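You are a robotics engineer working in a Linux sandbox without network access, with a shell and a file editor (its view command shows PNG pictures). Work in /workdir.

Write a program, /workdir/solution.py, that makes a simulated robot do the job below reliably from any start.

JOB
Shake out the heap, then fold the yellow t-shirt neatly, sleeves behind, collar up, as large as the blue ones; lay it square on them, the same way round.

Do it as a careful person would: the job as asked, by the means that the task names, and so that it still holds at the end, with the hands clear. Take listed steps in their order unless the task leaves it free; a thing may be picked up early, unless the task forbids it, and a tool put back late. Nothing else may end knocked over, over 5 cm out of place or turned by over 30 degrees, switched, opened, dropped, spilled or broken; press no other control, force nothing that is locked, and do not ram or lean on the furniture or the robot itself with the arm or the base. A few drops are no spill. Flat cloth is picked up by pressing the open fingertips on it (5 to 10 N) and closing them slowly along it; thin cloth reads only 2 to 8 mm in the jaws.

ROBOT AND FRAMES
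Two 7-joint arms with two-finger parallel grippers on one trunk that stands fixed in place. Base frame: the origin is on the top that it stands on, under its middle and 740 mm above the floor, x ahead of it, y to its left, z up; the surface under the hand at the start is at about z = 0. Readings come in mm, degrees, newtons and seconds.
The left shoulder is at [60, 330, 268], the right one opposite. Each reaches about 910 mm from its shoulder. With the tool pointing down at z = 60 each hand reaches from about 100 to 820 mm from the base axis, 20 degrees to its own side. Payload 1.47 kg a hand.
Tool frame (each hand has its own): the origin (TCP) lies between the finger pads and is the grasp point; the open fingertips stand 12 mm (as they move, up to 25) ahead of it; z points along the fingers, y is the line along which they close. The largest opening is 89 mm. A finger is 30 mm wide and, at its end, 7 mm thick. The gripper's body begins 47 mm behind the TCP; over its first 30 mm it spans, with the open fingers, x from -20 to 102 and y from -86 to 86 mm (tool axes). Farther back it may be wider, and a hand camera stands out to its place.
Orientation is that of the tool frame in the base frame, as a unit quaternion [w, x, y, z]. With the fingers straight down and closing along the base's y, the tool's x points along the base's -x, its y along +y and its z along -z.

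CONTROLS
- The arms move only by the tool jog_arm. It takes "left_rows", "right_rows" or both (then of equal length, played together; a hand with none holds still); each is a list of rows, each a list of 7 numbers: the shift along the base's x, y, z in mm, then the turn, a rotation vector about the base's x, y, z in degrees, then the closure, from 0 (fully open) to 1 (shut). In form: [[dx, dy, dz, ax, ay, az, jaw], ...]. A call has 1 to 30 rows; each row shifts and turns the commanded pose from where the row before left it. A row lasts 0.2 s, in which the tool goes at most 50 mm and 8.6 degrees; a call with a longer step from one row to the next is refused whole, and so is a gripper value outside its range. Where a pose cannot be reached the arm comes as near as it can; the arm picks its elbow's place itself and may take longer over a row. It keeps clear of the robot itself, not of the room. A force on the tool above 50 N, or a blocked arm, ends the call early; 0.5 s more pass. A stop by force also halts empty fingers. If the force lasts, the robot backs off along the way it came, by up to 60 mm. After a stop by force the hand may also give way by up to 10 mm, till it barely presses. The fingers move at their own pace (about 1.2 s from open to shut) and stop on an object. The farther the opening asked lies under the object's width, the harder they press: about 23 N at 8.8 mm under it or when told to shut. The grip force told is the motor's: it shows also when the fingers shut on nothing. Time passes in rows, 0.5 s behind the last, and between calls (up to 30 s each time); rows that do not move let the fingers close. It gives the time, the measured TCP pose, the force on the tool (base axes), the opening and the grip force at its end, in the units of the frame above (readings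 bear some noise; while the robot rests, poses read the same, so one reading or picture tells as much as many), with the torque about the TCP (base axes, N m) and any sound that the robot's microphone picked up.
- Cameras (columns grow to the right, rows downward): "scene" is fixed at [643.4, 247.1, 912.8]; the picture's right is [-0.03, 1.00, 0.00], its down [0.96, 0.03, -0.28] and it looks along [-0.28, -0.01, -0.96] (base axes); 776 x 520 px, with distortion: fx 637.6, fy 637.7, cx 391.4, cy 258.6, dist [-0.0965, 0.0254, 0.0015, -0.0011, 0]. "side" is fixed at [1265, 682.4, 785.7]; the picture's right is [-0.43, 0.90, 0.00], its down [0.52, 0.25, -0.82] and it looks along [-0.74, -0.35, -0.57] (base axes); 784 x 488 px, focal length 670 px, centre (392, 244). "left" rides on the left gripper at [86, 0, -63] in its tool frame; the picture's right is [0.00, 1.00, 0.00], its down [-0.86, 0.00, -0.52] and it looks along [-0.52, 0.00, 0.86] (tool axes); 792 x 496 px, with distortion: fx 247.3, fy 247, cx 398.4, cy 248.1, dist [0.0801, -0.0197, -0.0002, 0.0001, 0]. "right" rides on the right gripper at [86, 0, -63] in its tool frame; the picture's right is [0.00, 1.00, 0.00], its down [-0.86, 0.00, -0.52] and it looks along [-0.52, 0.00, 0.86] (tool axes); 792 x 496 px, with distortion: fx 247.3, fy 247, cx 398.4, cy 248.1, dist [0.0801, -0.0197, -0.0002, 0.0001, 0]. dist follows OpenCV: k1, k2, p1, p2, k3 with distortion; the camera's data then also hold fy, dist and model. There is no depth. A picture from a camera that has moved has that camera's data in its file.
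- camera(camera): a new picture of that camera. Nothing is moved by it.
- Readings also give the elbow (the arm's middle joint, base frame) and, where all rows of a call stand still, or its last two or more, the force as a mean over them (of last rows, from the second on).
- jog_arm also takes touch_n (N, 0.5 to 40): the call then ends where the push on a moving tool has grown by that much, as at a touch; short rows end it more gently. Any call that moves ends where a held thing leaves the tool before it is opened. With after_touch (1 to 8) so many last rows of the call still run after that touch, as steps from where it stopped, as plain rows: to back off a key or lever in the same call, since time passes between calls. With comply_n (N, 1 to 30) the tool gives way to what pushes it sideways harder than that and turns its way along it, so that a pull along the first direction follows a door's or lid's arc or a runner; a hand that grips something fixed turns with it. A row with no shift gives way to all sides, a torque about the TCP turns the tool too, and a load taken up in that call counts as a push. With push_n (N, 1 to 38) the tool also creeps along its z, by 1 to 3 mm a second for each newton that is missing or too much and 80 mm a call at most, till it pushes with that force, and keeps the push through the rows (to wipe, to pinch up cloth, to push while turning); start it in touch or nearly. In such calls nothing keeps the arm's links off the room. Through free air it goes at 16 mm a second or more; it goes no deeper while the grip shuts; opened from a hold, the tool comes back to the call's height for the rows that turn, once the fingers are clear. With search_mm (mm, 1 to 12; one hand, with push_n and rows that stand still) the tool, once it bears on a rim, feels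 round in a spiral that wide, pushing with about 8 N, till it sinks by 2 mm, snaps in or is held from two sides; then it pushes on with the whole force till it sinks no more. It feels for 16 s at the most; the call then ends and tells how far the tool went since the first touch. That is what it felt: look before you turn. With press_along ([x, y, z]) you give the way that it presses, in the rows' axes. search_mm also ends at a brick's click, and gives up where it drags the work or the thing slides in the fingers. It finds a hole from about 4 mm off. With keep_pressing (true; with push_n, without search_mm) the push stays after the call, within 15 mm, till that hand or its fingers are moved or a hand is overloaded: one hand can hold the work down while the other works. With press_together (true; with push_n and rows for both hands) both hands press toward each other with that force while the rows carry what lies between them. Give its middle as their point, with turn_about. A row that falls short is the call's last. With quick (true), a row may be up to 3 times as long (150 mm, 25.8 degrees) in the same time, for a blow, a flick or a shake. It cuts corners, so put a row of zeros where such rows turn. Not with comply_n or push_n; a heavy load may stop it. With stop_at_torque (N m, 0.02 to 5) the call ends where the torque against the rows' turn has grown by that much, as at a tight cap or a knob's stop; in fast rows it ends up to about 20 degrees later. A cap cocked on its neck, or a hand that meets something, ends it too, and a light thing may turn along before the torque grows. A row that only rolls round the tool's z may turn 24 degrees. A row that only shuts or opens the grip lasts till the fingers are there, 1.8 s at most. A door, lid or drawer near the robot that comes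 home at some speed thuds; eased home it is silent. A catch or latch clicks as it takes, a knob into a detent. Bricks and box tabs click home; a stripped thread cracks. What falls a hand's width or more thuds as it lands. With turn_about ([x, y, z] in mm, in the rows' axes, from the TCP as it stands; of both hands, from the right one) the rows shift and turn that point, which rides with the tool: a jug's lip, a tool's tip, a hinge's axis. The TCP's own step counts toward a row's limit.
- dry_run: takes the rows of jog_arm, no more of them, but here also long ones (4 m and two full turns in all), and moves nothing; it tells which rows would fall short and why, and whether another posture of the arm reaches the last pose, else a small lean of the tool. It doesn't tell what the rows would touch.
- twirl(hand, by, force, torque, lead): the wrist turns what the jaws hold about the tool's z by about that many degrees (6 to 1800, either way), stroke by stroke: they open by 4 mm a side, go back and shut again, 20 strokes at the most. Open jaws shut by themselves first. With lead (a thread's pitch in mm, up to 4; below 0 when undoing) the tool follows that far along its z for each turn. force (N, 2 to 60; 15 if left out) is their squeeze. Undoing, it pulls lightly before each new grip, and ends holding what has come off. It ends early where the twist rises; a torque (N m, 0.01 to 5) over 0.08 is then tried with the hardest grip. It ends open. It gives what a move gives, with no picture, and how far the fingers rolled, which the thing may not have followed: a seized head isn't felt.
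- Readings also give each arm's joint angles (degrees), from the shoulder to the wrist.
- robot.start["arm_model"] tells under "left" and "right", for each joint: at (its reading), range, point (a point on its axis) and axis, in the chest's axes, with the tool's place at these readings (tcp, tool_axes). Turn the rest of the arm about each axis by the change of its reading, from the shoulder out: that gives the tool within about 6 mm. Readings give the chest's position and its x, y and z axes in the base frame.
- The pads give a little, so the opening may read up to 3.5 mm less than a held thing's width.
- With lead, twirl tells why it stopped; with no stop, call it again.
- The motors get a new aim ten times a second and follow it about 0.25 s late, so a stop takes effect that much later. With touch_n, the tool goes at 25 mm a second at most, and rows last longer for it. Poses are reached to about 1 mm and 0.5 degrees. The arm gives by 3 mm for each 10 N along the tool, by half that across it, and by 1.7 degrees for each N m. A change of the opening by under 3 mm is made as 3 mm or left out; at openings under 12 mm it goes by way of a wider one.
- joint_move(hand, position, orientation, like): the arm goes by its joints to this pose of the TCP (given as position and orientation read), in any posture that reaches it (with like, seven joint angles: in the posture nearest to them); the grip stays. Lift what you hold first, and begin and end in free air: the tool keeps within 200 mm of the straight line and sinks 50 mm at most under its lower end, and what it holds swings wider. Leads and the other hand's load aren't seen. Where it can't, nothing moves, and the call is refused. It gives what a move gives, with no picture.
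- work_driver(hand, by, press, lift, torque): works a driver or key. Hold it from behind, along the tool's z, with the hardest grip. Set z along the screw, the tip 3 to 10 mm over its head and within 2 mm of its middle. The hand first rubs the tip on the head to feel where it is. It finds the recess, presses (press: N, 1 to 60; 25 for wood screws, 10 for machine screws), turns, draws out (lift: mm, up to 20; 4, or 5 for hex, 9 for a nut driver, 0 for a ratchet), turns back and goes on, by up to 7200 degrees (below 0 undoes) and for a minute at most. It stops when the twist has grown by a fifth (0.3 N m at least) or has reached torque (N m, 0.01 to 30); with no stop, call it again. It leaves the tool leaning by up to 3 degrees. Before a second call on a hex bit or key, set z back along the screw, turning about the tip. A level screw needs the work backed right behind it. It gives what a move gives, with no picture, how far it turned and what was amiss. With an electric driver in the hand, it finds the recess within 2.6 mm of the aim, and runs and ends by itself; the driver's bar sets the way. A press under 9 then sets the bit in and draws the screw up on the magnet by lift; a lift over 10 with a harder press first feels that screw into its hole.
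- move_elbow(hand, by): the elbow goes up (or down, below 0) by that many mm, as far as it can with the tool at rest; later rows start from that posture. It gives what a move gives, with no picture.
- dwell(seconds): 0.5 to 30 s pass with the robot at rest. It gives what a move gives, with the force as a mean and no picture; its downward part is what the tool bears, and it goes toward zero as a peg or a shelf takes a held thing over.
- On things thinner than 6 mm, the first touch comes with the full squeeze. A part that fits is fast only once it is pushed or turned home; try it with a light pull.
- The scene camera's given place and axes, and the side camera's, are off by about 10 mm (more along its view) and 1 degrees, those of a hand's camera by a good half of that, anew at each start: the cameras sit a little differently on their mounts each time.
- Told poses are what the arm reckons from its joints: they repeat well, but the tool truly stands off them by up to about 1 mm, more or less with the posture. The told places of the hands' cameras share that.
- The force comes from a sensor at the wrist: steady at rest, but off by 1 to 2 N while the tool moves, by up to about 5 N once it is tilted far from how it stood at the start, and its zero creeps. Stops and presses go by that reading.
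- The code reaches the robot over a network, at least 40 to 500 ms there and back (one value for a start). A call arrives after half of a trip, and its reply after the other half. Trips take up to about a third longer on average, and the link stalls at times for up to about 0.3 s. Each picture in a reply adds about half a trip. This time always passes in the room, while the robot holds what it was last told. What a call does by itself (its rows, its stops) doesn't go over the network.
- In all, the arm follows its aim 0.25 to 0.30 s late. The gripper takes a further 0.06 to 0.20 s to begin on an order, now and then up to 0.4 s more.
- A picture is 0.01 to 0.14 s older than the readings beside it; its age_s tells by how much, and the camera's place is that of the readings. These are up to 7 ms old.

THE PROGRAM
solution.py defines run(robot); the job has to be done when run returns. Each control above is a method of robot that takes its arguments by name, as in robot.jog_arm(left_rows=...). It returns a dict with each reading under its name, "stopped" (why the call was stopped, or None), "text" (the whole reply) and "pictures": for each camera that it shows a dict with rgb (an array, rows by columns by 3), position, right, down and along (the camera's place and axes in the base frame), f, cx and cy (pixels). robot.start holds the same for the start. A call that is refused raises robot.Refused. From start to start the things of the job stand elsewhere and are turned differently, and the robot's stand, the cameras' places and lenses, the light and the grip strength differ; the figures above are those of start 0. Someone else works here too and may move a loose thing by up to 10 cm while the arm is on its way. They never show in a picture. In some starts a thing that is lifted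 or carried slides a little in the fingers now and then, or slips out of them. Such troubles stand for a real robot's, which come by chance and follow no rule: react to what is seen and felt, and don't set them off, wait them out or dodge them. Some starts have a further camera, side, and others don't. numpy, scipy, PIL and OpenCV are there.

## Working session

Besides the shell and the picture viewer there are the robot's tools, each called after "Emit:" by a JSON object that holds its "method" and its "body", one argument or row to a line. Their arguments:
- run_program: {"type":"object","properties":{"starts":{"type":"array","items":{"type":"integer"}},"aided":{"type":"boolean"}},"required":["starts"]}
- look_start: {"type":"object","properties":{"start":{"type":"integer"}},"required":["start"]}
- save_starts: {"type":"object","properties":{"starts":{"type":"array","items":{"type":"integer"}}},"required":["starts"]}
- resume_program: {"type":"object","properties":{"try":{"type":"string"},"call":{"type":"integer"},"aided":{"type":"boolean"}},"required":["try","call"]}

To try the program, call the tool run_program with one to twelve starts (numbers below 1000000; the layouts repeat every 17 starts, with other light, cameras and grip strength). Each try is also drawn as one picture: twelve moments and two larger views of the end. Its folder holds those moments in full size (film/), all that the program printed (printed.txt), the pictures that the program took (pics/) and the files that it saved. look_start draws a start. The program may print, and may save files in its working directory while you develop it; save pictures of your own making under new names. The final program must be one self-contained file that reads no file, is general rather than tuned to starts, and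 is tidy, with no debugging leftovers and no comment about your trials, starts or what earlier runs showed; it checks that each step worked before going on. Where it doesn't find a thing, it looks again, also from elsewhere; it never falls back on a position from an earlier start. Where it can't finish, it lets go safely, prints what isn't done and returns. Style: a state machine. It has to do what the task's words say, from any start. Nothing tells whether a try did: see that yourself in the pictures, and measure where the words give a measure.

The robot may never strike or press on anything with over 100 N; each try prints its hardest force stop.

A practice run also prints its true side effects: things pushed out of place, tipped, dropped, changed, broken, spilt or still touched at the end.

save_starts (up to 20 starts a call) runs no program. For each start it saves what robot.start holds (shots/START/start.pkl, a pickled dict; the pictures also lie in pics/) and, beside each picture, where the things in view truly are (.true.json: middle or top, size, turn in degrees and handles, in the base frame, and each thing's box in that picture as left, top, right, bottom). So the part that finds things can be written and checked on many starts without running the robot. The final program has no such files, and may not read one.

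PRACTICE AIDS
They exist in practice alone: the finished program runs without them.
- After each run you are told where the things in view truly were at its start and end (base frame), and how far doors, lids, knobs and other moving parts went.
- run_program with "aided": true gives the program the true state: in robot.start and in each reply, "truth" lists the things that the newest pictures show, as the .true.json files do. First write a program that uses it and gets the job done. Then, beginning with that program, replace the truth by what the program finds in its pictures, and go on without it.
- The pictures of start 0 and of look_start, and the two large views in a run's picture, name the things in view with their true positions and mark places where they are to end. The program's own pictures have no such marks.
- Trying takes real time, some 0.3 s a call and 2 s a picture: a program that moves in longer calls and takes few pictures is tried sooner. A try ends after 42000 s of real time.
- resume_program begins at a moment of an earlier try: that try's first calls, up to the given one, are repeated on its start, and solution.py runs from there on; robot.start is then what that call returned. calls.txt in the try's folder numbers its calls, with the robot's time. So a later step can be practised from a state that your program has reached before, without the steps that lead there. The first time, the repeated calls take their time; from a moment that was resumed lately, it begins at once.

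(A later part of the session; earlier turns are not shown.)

View /tmp/m1.jpg

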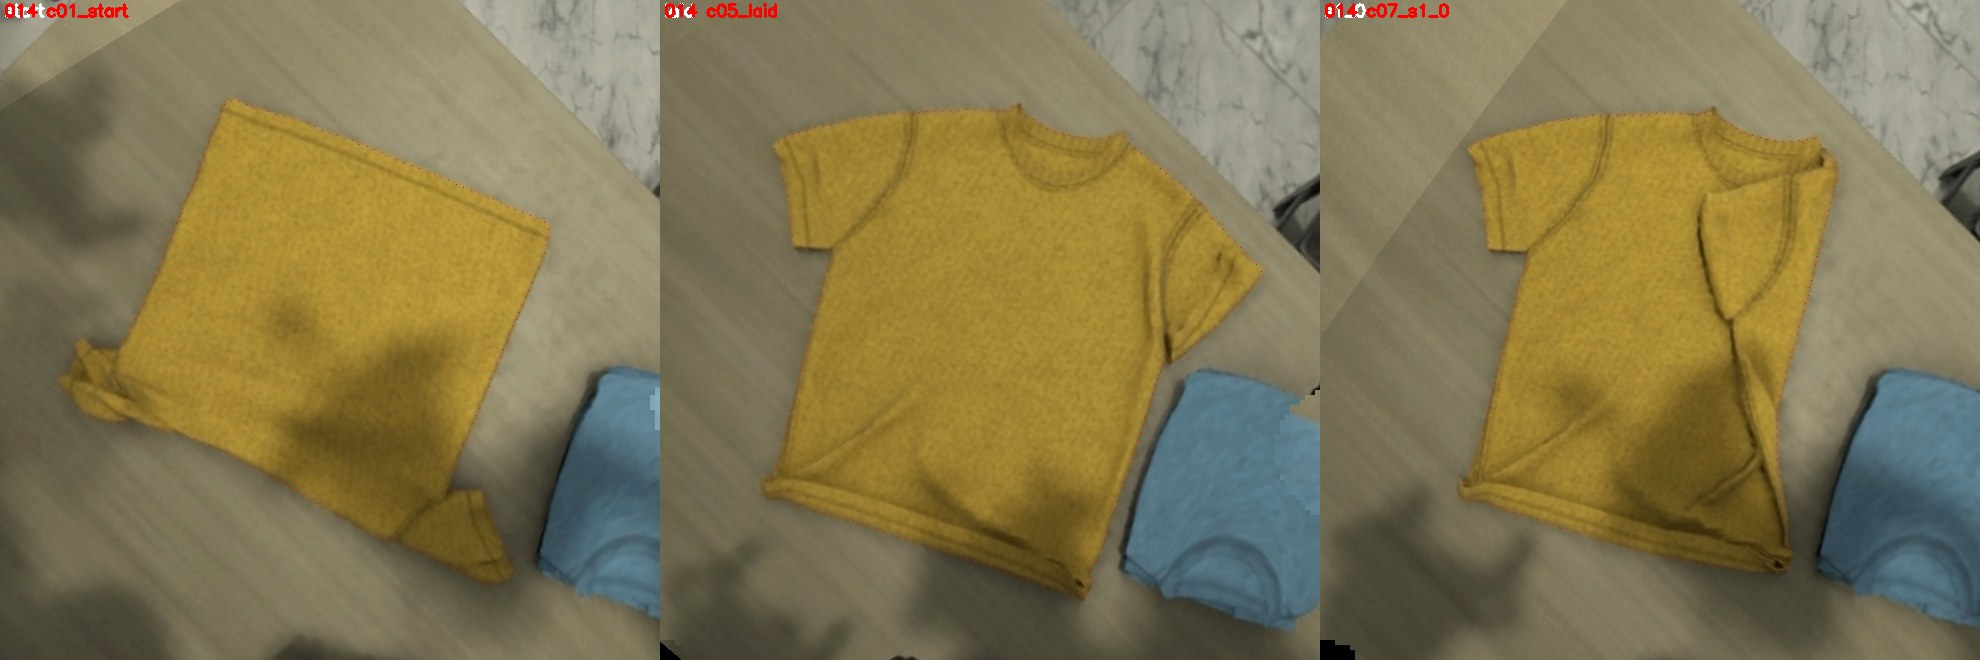

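View /tmp/m.jpg

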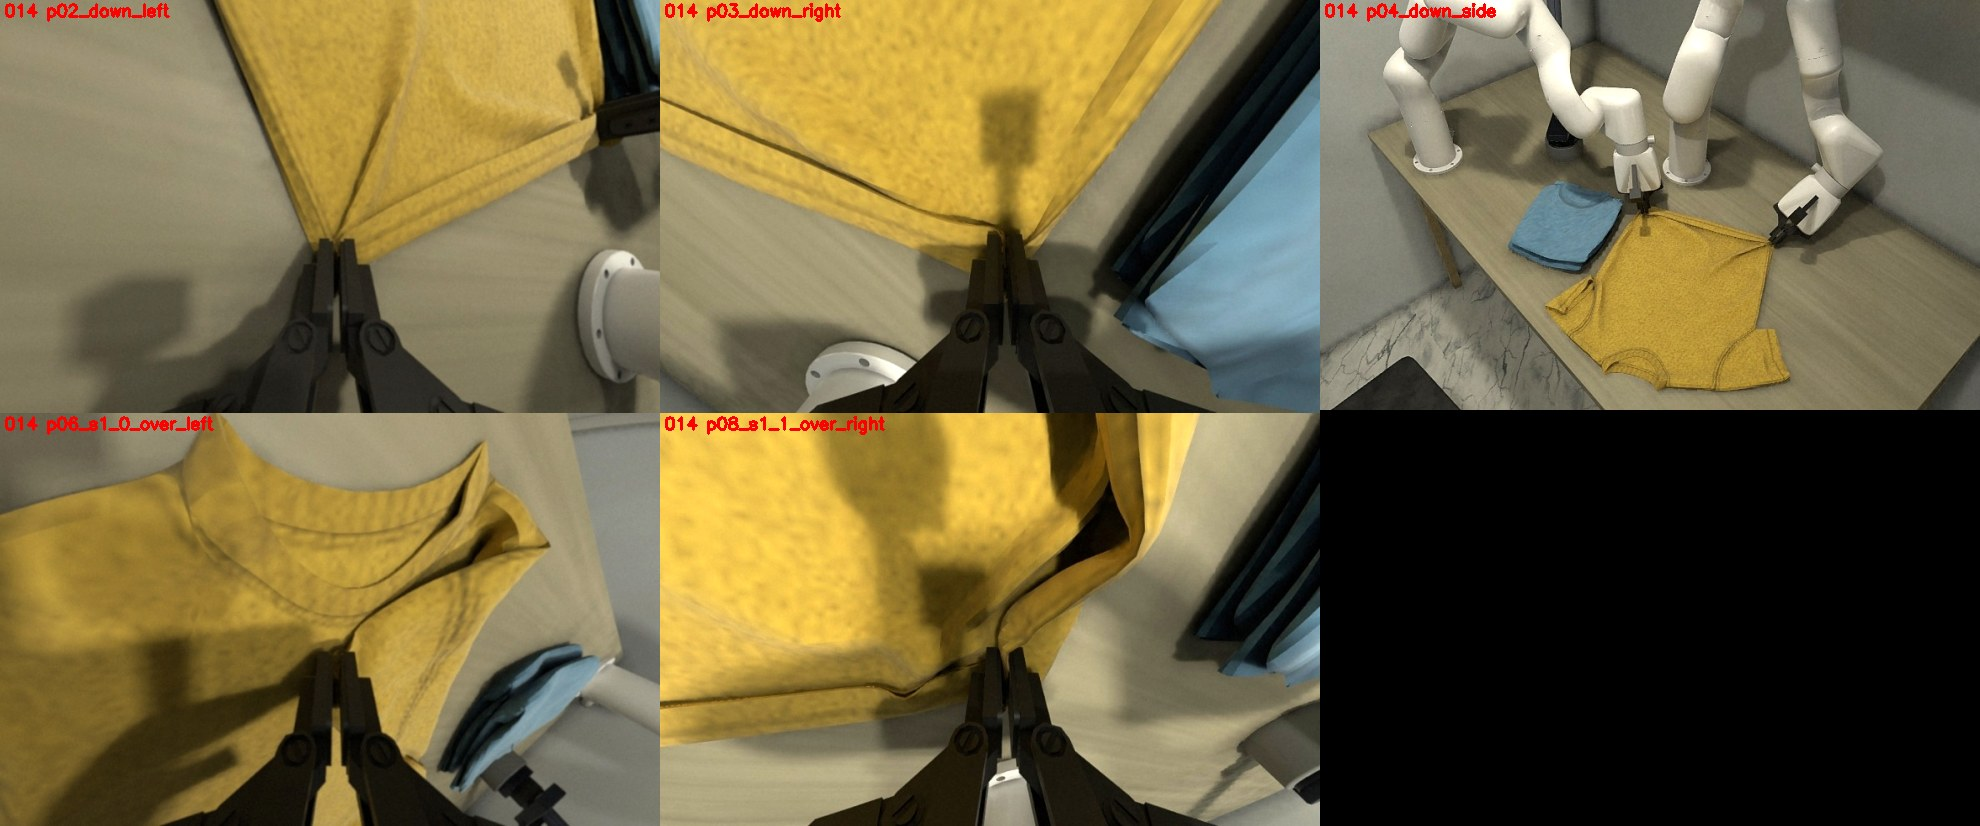

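View /workdir/runs/014_start1/film.png

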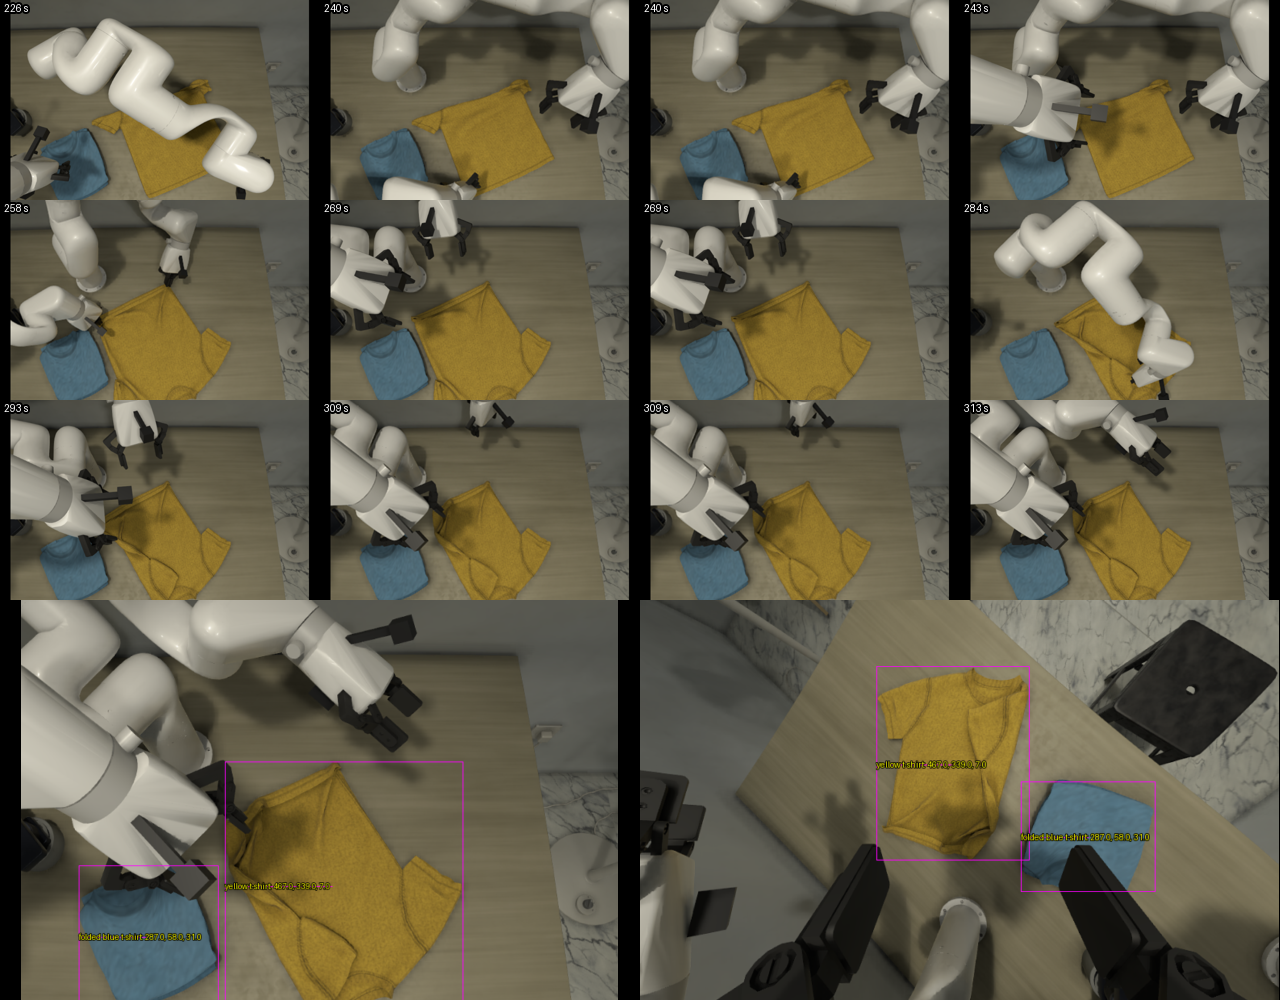

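```bash
cd /workdir; cat src/a_geom.py src/b_arm.py
```

```text
import base64
import itertools
from enum import Enum

import cv2
import numpy as np
from scipy import ndimage as ndi
from scipy.optimize import least_squares
from scipy.spatial.transform import Rotation

HANDS = ("left", "right")
UP = np.array([0.0, 0.0, 1.0])
CORNERS = np.array([(-1, -1), (1, -1), (1, 1), (-1, 1)])


class Trouble(Exception):
    """A step did not work; the state machine looks again and goes on from what it sees."""


class NoWay(Trouble):
    """The arms cannot do a step where the shirt lies."""


class Unfinished(Exception):
    """The job cannot be finished."""


# ---------------------------------------------------------------- geometry

def other(hand):
    return "left" if hand == "right" else "right"


def norm(v):
    return np.linalg.norm(v, axis=-1)


def unit(v):
    v = np.asarray(v, float)
    return v / np.maximum(norm(v), 1e-9)[..., None]


def heading(degrees):
    """The level unit vector at this angle from the base's x."""
    a = np.radians(degrees)
    return np.stack([np.cos(a), np.sin(a), 0 * a], -1)


def bearing(v):
    return np.degrees(np.arctan2(v[..., 1], v[..., 0]))


def wrap(degrees):
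    return (degrees + 180) % 360 - 180


def at_height(p, z):
    return np.array([p[0], p[1], z], float)


def spin(rotvec):
    """Rotation matrices of rotation vectors (radians)."""
    rotvec = np.asarray(rotvec, float)
    return Rotation.from_rotvec(rotvec.reshape(-1, 3)).as_matrix().reshape(rotvec.shape + (3,))


def turn_between(a, b):
    """The rotation vectors that take frames a to frames b."""
    m = b @ np.swapaxes(a, -1, -2)
    return Rotation.from_matrix(m.reshape(-1, 3, 3)).as_rotvec().reshape(m.shape[:-1])


def tool_down(yaw, lean=0.0, toward=0.0):
    """Fingers down with the tool's x at this yaw, then leant so that they point toward a bearing."""
    x = heading(yaw)
    frame = np.stack([x, np.cross(-UP, x), 0 * x - UP], -1)
    return spin(np.radians(lean)[..., None] * np.cross(-UP, heading(toward))) @ frame


def segment_distance(p, a, b):
    a, b = np.asarray(a, float), np.asarray(b, float)
    t = np.clip((p - a) @ (b - a) / max((b - a) @ (b - a), 1e-9), 0, 1)
    return norm(p - a - t[..., None] * (b - a))


class Frame:
    """Level axes of a shirt: up points to its collar, side to the right of that. May stand for many at once."""

    def __init__(self, origin, angle):
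        self.origin, self.angle = np.asarray(origin, float) * [1, 1, 0], angle
        self.up, self.side = heading(angle), heading(angle - 90)

    def __getitem__(self, index):
        return Frame(self.origin[index], self.angle[index])

    def at(self, local):
        """The places of points given as (side, up)."""
        local = np.asarray(local, float)
        origin = self.origin if local.ndim == 1 else self.origin[..., None, :]
        return origin + local @ np.stack([self.side, self.up], -2)

    def local(self, points):
        offset = points - self.origin
        return np.stack([(offset * self.side).sum(-1), (offset * self.up).sum(-1)], -1)


class Box(Frame):
    """A folded shirt or a pile of them, with its origin in the middle; the size is width and length."""

    def __init__(self, origin, angle, size, height=0.0):
        super().__init__(origin, angle)
        self.size, self.height = np.array(size, float), height

    def __getitem__(self, index):
        return Box(self.origin[index], self.angle[index], self.size, self.height)

    def facing(self, angle):
        """The same rectangle, with that one of its four edges up which is nearest to the angle."""
        quarters = round(wrap(angle - self.angle) / 90)
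        return Box(self.origin, self.angle + 90 * quarters, np.roll(self.size, quarters), self.height)

    def toward(self, goal, share):
        """Where it is after a share of the arc to the goal, turning evenly about one point."""
        turn, chord = wrap(goal.angle - self.angle), goal.origin - self.origin
        length = norm(chord) * share * np.sinc(share * turn / 360) / np.sinc(turn / 360)
        shift = length[..., None] * heading(bearing(chord) + (share - 1) * turn / 2)
        return Box(self.origin + shift, self.angle + share * turn, self.size)

    def outside(self, points):
        beyond = np.abs(self.local(points)) - self.size / 2
        return norm(np.maximum(beyond, 0)) + np.minimum(beyond.max(-1), 0)

    def corners(self, margin=0.0):
        return self.at(CORNERS * (self.size / 2 + margin))


class View:
    """A picture with its camera's data."""

    def __init__(self, picture):
        self.rgb = picture["rgb"]
        self.position = np.array(picture["position"], float)
        self.axes = np.array([picture["right"], picture["down"], picture["along"]], float)
        self.lens = np.array([[picture["f"], 0, picture["cx"]],
                              [0, picture.get("fy", picture["f"]), picture["cy"]], [0, 0, 1.0]])
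        self.dist = np.array(picture.get("dist", np.zeros(5)), float)

    def pixels(self, local):
        """Pixels of points given in the camera's axes; far outside the picture where not in view."""
        z = np.maximum(local[..., 2], 1e-3)
        x, y = local[..., 0] / z, local[..., 1] / z
        r2 = np.minimum(x * x + y * y, 100)
        (fx, _, cx), (_, fy, cy) = self.lens[:2]
        k1, k2, p1, p2, k3 = self.dist
        gain = 1 + r2 * (k1 + r2 * (k2 + r2 * k3))
        u = fx * (x * gain + 2 * p1 * x * y + p2 * (r2 + 2 * x * x)) + cx
        v = fy * (y * gain + p1 * (r2 + 2 * y * y) + 2 * p2 * x * y) + cy
        ahead = (local[..., 2] > 1) & (r2 < 1.1 * (cx * cx + cy * cy) / fx ** 2 + 0.1)
        return np.where(ahead[..., None], np.stack([u, v], -1), -999).astype(np.float32)

    def project(self, points):
        return self.pixels((points - self.position) @ self.axes.T)

    def holds(self, pixels):
        return ((pixels > 2) & (pixels < np.array(self.rgb.shape[1::-1]) - 3)).all(-1)


# ---------------------------------------------------------------- the arms and the room

# Spheres round the right arm standing upright: link, place from the shoulder, radius. The left is its mirror image.
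LINK_SPHERES = np.array([
    (0, 0, 0, -225, 54), (0, 0, 0, -150, 46), (0, 0, 0, -70, 46), (0, 0, 15, 0, 50),
    (1, 0, 75, 0, 52), (1, 0, 80, 65, 50), (1, 0, 65, 135, 52), (1, 0, 0, 155, 48),
    (2, 10, 0, 225, 48), (2, 52, 15, 293, 48), (2, 52, -30, 293, 48),
    (3, 52, -80, 293, 48), (3, 15, -80, 345, 48), (3, -25, -60, 390, 48), (3, -25, 0, 400, 47),
    (4, -25, 0, 470, 44), (4, -25, -50, 555, 40), (4, -25, -55, 635, 42),
    (5, -25, 0, 635, 45), (5, -101, 0, 625, 48), (5, -101, 0, 700, 46)], float)
# A hand's place is that of its shut fingertips, this far ahead of the TCP.
TIP = 25.0
# Spheres round the gripper and its camera, in tool axes from the fingertips.
TOOL_SPHERES = np.array([(0, 0, -155, 52), (0, 0, -110, 48), (0, 52, -73, 30), (0, -52, -73, 30),
                         (86, 0, -88, 24), (-45, 0, -115, 25), (0, 0, -35, 22)], float)
RADII = np.r_[LINK_SPHERES[:, 4], TOOL_SPHERES[:, 3]]
SHOULDER, WRIST, GRIPPER = 8, 17, len(LINK_SPHERES)   # where these parts end or begin among the spheres
FLOOR_GRACE = np.r_[[999] * SHOULDER, [12] * (GRIPPER - SHOULDER), 12, 12, 32, 32, 12, 12, 999]
POLE = [((0, 0, 0), (0, 0, 60), 50), ((45, 0, 100), (-100, 0, 100), 32),
        ((-5, 0, 120), (-160, 0, 780), 24), ((-110, -25, 825), (-110, 25, 825), 75)]
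TUCKED = np.array([0, -42, 0, 156, 0, 66, 0])     # joint angles with the arm drawn in
TABLE_LENGTH, TABLE_DEPTH = 1430.0, 810.0
SHELF_DEPTH, SHELF_HEIGHT, SHELF_MARGIN = 300.0, 678.0, 30.0


class Arm:
    """Kinematics of one arm, for many postures at once (radians)."""

    def __init__(self, model, chest, mirrored):
        self.at = np.radians(model["at"])
        self.limits = np.radians(model["range"])
        self.points = np.array(model["point"]) + chest
        self.axes = unit(model["axis"])
        self.base = at_height(self.points[0], 0)
        self.tool = Rotation.from_matrix(np.array(model["tool_axes"]).T).as_matrix()
        self.tip = np.array(model["tcp"]) + chest + TIP * self.tool[:, 2]
        self.cross = np.array([np.cross(np.eye(3), a) for a in self.axes])
        self.cross2 = self.cross @ self.cross
        turns, shifts = self.chain(np.zeros((1, 7)))
        link = LINK_SPHERES[:, 0].astype(int)
        upright = self.points[0] + LINK_SPHERES[:, 1:4] * [1, -1 if mirrored else 1, 1]
        self.link = np.r_[link, np.full(len(TOOL_SPHERES), 6)]
        self.centres = np.r_[np.einsum("sab,sa->sb", turns[0, link], upright - shifts[0, link]),
                             self.tip + TOOL_SPHERES[:, :3] @ self.tool.T]

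    def chain(self, q):
        d = (q - self.at)[..., None, None]
        turns = np.eye(3) + np.sin(d) * self.cross + (1 - np.cos(d)) * self.cross2
        shifts = self.points[..., None] - turns @ self.points[..., None]
        for j in range(1, 7):
            shifts[:, j] = shifts[:, j - 1] + turns[:, j - 1] @ shifts[:, j]
            turns[:, j] = turns[:, j - 1] @ turns[:, j]
        return turns, shifts[..., 0]

    def pose(self, q):
        turns, shifts = self.chain(q)
        return turns[:, 6] @ self.tip + shifts[:, 6], turns[:, 6] @ self.tool

    def spheres(self, q):
        turns, shifts = self.chain(q)
        return np.einsum("nsab,sb->nsa", turns[:, self.link], self.centres) + shifts[:, self.link]

    def follow(self, q, position, frame, steps):
        """Go toward tool poses with the least joint motion, as the arm's controller does. Also gives the miss."""
        for _ in range(steps):
            turns, shifts = self.chain(q)
            tip = turns[:, 6] @ self.tip + shifts[:, 6]
            axes = (turns @ self.axes[..., None])[..., 0]
            levers = tip[:, None] - (turns @ self.points[..., None])[..., 0] - shifts
            jacobian = np.concatenate([np.cross(axes, levers), 200 * axes], 2)
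            m = frame @ np.swapaxes(turns[:, 6] @ self.tool, 1, 2)
            twist = np.stack([m[:, 2, 1] - m[:, 1, 2], m[:, 0, 2] - m[:, 2, 0], m[:, 1, 0] - m[:, 0, 1]], 1) / 2
            angle = np.arctan2(norm(twist), (np.einsum("nii->n", m) - 1) / 2)
            error = np.c_[position - tip, 200 * unit(twist) * angle[:, None]]
            gram = np.swapaxes(jacobian, 1, 2) @ jacobian + 30 * np.eye(6)
            dq = (jacobian @ np.linalg.solve(gram, error[..., None]))[..., 0]
            dq *= np.minimum(1, 0.5 / np.maximum(np.abs(dq).max(1), 1e-9))[:, None]
            q = np.clip(q + dq, self.limits[:, 0], self.limits[:, 1])
        return q, norm(error)

    def postures(self, position, frame, swivel):
        """An elbow-up posture for each tool pose, with the elbow swung out by about so much. Also gives the miss."""
        wrist = position - 272 * frame[:, :, 2] - self.points[0]
        around = np.arctan2(wrist[:, 1], wrist[:, 0])
        reach = np.clip(norm(wrist) - 50, 120, 620)
        hand = self.axes[0, 2]
        q = np.zeros((len(position), 7))
        q[:, 2] = swivel
        q[:, 0] = hand * around - 0.7 * q[:, 2]
        q[:, 3] = 0.4 + np.arccos((reach ** 2 - 298 ** 2 - 351 ** 2) / (2 * 298 * 351))
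        q[:, 1] = np.arctan2(norm(wrist[:, :2]), wrist[:, 2]) - 0.5 * q[:, 3]
        q[:, 5] = np.pi - q[:, 1] - q[:, 3]
        twist = turn_between(self.pose(q)[1], frame)
        q[:, 6] = -hand * twist[:, 2]
        return self.follow(np.clip(q, self.limits[:, 0], self.limits[:, 1]), position, frame, 14)


class Room:
    """The table, with a wall and shelves along one side, a wall at one end and a fan off the other."""

    def __init__(self, angle, end, wall):
        self.axes = np.array([heading(angle), heading(angle + 90), UP])   # to the free end, to the wall, up
        self.end, self.wall = end, wall
        self.pile = None

    def on_table(self, points):
        """How far inside the table's outline the points lie."""
        u, v = points @ self.axes[0] - self.end, points @ self.axes[1] - self.wall
        return np.minimum(np.minimum(-u, u + TABLE_LENGTH), np.minimum(-v, v + TABLE_DEPTH))

    def from_walls(self, points):
        return np.minimum(self.wall - points @ self.axes[1], points @ self.axes[0] - self.end + TABLE_LENGTH)

    def ground(self, points):
        """The height at which cloth would lie at these points: it drapes down from the pile."""
        if self.pile is None:
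            return 0 * points[..., 0]
        return self.pile.height * np.clip(0.85 - self.pile.outside(points) / 50, 0, 1)

    def gaps(self, centres):
        """The gap between each sphere of an arm and the nearest fixed thing."""
        u, v, z = np.moveaxis(centres @ self.axes.T - [self.end, self.wall, 0], -1, 0)
        beside, below = np.maximum(-SHELF_DEPTH - v, 0), np.maximum(SHELF_HEIGHT - z, 0)
        shelf = np.sqrt(beside ** 2 + below ** 2 + np.maximum(u - 10, 0) ** 2)
        along = np.maximum(np.minimum(np.abs(u + 215), np.abs(u + TABLE_LENGTH - 215)) - 25, 0)
        bracket = np.sqrt(along ** 2 + np.maximum(-255 - v, 0) ** 2 + np.maximum(SHELF_HEIGHT - 25 - z, 0) ** 2)
        fan = np.sqrt((u - 470) ** 2 + (v + 420) ** 2 + (z - 250) ** 2) - 260
        gap = np.minimum.reduce([shelf - SHELF_MARGIN, bracket - SHELF_MARGIN / 2, fan, -v, u + TABLE_LENGTH])
        for a, b, radius in POLE:
            gap = np.minimum(gap, segment_distance(centres, a, b) - radius)
        floor = np.hypot(z - self.ground(centres), np.minimum(self.on_table(centres), 0))
        return np.minimum(gap, floor + FLOOR_GRACE) - RADII


def sphere_gaps(a, a_radii, b, b_radii):
    """For each sphere of a, the gap to the nearest of b."""
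    squares = (a * a).sum(-1)[..., None] + (b * b).sum(-1)[..., None, :] - 2 * a @ np.swapaxes(b, -1, -2)
    return (np.sqrt(np.maximum(squares, 0)) - b_radii).min(-1) - a_radii


def easy_lean(away):
    """How far the tool had best lean outward at points this far from its arm's foot: more where high or far."""
    radius, z = norm(away[..., :2]), away[..., 2]
    return np.maximum(np.clip((z - 200) * 0.22, 0, 75) * np.clip((radius - 220) / 250, 0, 1),
                      np.clip((np.hypot(radius, 0.5 * z) - 660) * 0.27, 0, 70))


class Planner:
    """Finds postures and paths that keep the arms off the room, the pole and each other."""

    def __init__(self, arms, room):
        self.arms, self.room = arms, room
        self.rng = np.random.default_rng(0)
        # What stays of an arm wherever it is moved aside: its column and the room round its shoulder.
        rank = np.arange(len(RADII))
        column = np.where(rank[:, None] < 4, UP * (45 + 70 * rank[:, None]),
                          55 * heading(60.0 * rank) + UP * (270 + 60 * ((rank[:, None] - 4) // 6)))
        self.columns = {hand: arm.base + column for hand, arm in arms.items()}

    def clearance(self, hand, q, others=None):
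        """The least gap in each posture; others are the other arm's spheres."""
        centres = self.arms[hand].spheres(q)
        gap = self.room.gaps(centres)[:, 4:].min(1)
        own = sphere_gaps(centres[:, WRIST:], RADII[WRIST:], centres[:, :SHOULDER + 1], RADII[:SHOULDER + 1])
        gap = np.minimum(gap, own.min(1) + 5)
        if others is not None:
            gap = np.minimum(gap, sphere_gaps(centres, RADII, others, RADII).min(1))
        return gap

    def strain(self, hand, q, miss, others=None):
        """Under 1 for a posture with room to spare, over 10 for one that will not do."""
        limits = self.arms[hand].limits
        spare = np.degrees(np.minimum(q - limits[:, 0], limits[:, 1] - q)).min(1)
        gap = self.clearance(hand, q, others)
        return (np.maximum(40 - gap, 0) / 9) ** 2 + (np.maximum(10 - spare, 0) / 2.5) ** 2 + np.maximum(miss - 3, 0)

    def roll(self, hand, q, positions, frames, others=None):
        """Follow key poses (paths, keys, ...) from postures q. Gives the worst strain and the postures at the keys."""
        arm = self.arms[hand]
        worst = np.zeros(len(q))
        visited = [q]
        for k in range(1, positions.shape[1]):
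            shift, turn = positions[:, k] - positions[:, k - 1], turn_between(frames[:, k - 1], frames[:, k])
            parts = int(np.clip(max(np.median(norm(shift)) / 70, np.median(norm(turn)) / 0.3), 0, 7)) + 1
            for t in np.arange(1, parts + 1) / parts:
                q, miss = arm.follow(q, positions[:, k - 1] + t * shift, spin(t * turn) @ frames[:, k - 1], 3)
                near = others if others is None or others.ndim == 2 else others[k - 1] + t * (others[k] - others[k - 1])
                worst = np.maximum(worst, self.strain(hand, q, miss, near))
            visited.append(q)
        return worst, np.stack(visited, 1)

    def shape(self, hand, keys, others, rounds=7, count=72):
        """Choose the tool's frames along a path, within what each key allows, and the posture to begin in."""
        arm = self.arms[hand]
        positions = np.array([key.position for key in keys])
        yaws = np.array([key.yaw for key in keys])
        loose = np.array([[key.roll, key.pitch, key.swing] for key in keys])
        wanted = np.array([key.frame() for key in keys])
        easy = easy_lean(positions - arm.base)[:, None] * heading(bearing(positions - arm.base) - 90)
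        mean = np.clip(np.einsum("kab,ka->kb", tool_down(yaws), easy), -loose, loose)
        spread = np.minimum(loose, 50) * 0.5
        best = None
        for attempt in range(rounds):
            drift = self.rng.normal(size=(count, 1, 3)) * 0.7 + self.rng.normal(size=(count, len(keys), 3)) * 0.6
            drift[:8] = 0
            offsets = np.clip(mean + spread * drift, -loose, loose)
            if best is not None:
                offsets[0] = best[3]
            axes = np.radians(offsets[..., None, :]) * tool_down(yaws)
            frames = spin(axes[..., 2]) @ spin(axes[..., 0] + axes[..., 1]) @ wanted
            if best is None:
                q, miss = arm.postures(np.tile(positions[0], (count, 1)), frames[:, 0], 0.55 * self.rng.normal(size=count))
            else:
                q = best[2][0] + 0.25 * self.rng.normal(size=(count, 7)) * (np.arange(count) > 0)[:, None]
                q, miss = arm.follow(q, positions[0], frames[:, 0], 7)
            worst, visited = self.roll(hand, q, np.tile(positions, (count, 1, 1)), frames, others)
            worst += np.maximum(miss - 3, 0)
            cost = (worst + 1.5 * ((offsets / np.maximum(loose, 1)) ** 2).mean(1).sum(1)
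                    + 0.25 * np.abs(np.diff(visited, axis=1)).max(2).sum(1) + 0.3 * np.abs(visited[:, 0, 2]))
            order = np.argsort(cost)
            best = worst[order[0]], frames[order[0]], visited[order[0]], offsets[order[0]], cost[order[0]]
            mean = offsets[order[:8]].mean(0)
            spread = 0.5 * spread + 0.6 * offsets[order[:8]].std(0)
            if (attempt >= 2 and best[0] < 0.7) or (attempt >= 2 and best[0] > 400 / attempt):
                break
        return Course(hand, keys, best[1], best[2], best[0], best[4])

    def tucked(self, hand):
        """A posture with the arm drawn in and turned to where it has room."""
        q = np.radians(TUCKED + self.rng.normal(size=(12, 7)) * [50, 5, 5, 4, 5, 10, 30])
        return q[self.clearance(hand, q, self.columns[other(hand)]).argmax()]

    def route(self, hand, start, goal, others, floor):
        """Postures that lead from start to goal by straight joint moves, the hand staying above floor.
        Among the postures tried on the way are some with the arm tucked in, to turn past the pole."""
        arm = self.arms[hand]
        ends = np.array([start, goal])
        at_ends = self.clearance(hand, ends, others)
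        floor = min(floor, arm.pose(ends)[0][:, 2].min() - 15)

        def roomy(q):
            """Only near a tight start or goal may the arm be as tight as there."""
            least = (at_ends - 3 + 25 * np.abs(q[:, None] - ends).max(2)).min(1)
            return self.clearance(hand, q, others) > np.minimum(least, 22)

        def free(a, b):
            q = (a[:, None] + np.linspace(0, 1, 22)[:, None] * (b - a)[:, None]).reshape(-1, 7)
            ok = roomy(q) & (arm.pose(q)[0][:, 2] > floor)
            return ok.reshape(len(a), -1).all(1)

        if free(ends[:1], ends[1:])[0]:
            return [goal]
        trees = [[[start]], [[goal]]]
        for attempt in range(14):
            mix = self.rng.uniform(-0.1, 1.1, size=(150, 7))
            via = start + mix * (goal - start) + self.rng.normal(size=(150, 7)) * (0.2 + 0.06 * attempt)
            if attempt:
                via[:60, 1:6] = np.radians(TUCKED[1:6] + self.rng.normal(size=(60, 5)) * [12, 12, 9, 15, 20])
                via[:30, 0] = ends[np.arange(30) % 2, 0] + 0.15 * self.rng.normal(size=30)
            via = np.clip(via, arm.limits[:, 0] + 0.1, arm.limits[:, 1] - 0.1)
            via = via[roomy(via)]
            if not len(via):
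                continue
            links = []
            for tree in trees:
                tips = np.array([branch[-1] for branch in tree])
                nearest = np.abs(via[:, None] - tips).max(2).argmin(1)
                links.append((nearest, free(tips[nearest], via)))
            both = np.flatnonzero(links[0][1] & links[1][1])
            if len(both):
                paths = [trees[0][links[0][0][i]] + [via[i]] + trees[1][links[1][0][i]][::-1] for i in both]
                path = min(paths, key=lambda path: np.abs(np.diff(path, axis=0)).max(1).sum())
                short = [start]
                while len(path) > 1:
                    reached = free(np.tile(path[0], (len(path) - 1, 1)), np.array(path[1:]))
                    path = path[1 + max(np.flatnonzero(reached), default=0):]
                    short.append(path[0])
                return short[1:]
            for tree, (nearest, ok) in zip(trees, links):
                tree += [tree[nearest[i]] + [via[i]] for i in np.flatnonzero(ok)[:25]]
        return None


class Key:
    """A key point of a hand's path. The tool points down at a yaw and leans along a level vector, in degrees.
    The planner may add as much turn about the tool's x (roll), y (pitch) and z (swing) as given."""

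    def __init__(self, position, yaw, roll, pitch, swing, lean=0 * UP):
        self.position, self.yaw = np.array(position, float), float(yaw)
        self.roll, self.pitch, self.swing, self.lean = roll, pitch, swing, lean

    def frame(self):
        return tool_down(self.yaw, norm(self.lean), bearing(self.lean))


class Course:
    """A planned path: its keys with the tool's frame and the arm's posture at each."""

    def __init__(self, hand, keys, frames, postures, strain, cost):
        self.hand, self.frames, self.postures, self.strain, self.cost = hand, frames, postures, strain, cost
        self.positions = np.array([key.position for key in keys])
        self.ok = strain < 10

    def pose(self, index):
        """The tool's pose at a key, or part of the way on to the next."""
        key, share = int(index), index % 1
        if not share:
            return self.positions[key], self.frames[key]
        return (self.positions[key] + share * (self.positions[key + 1] - self.positions[key]),
                spin(share * turn_between(self.frames[key], self.frames[key + 1])) @ self.frames[key])
```

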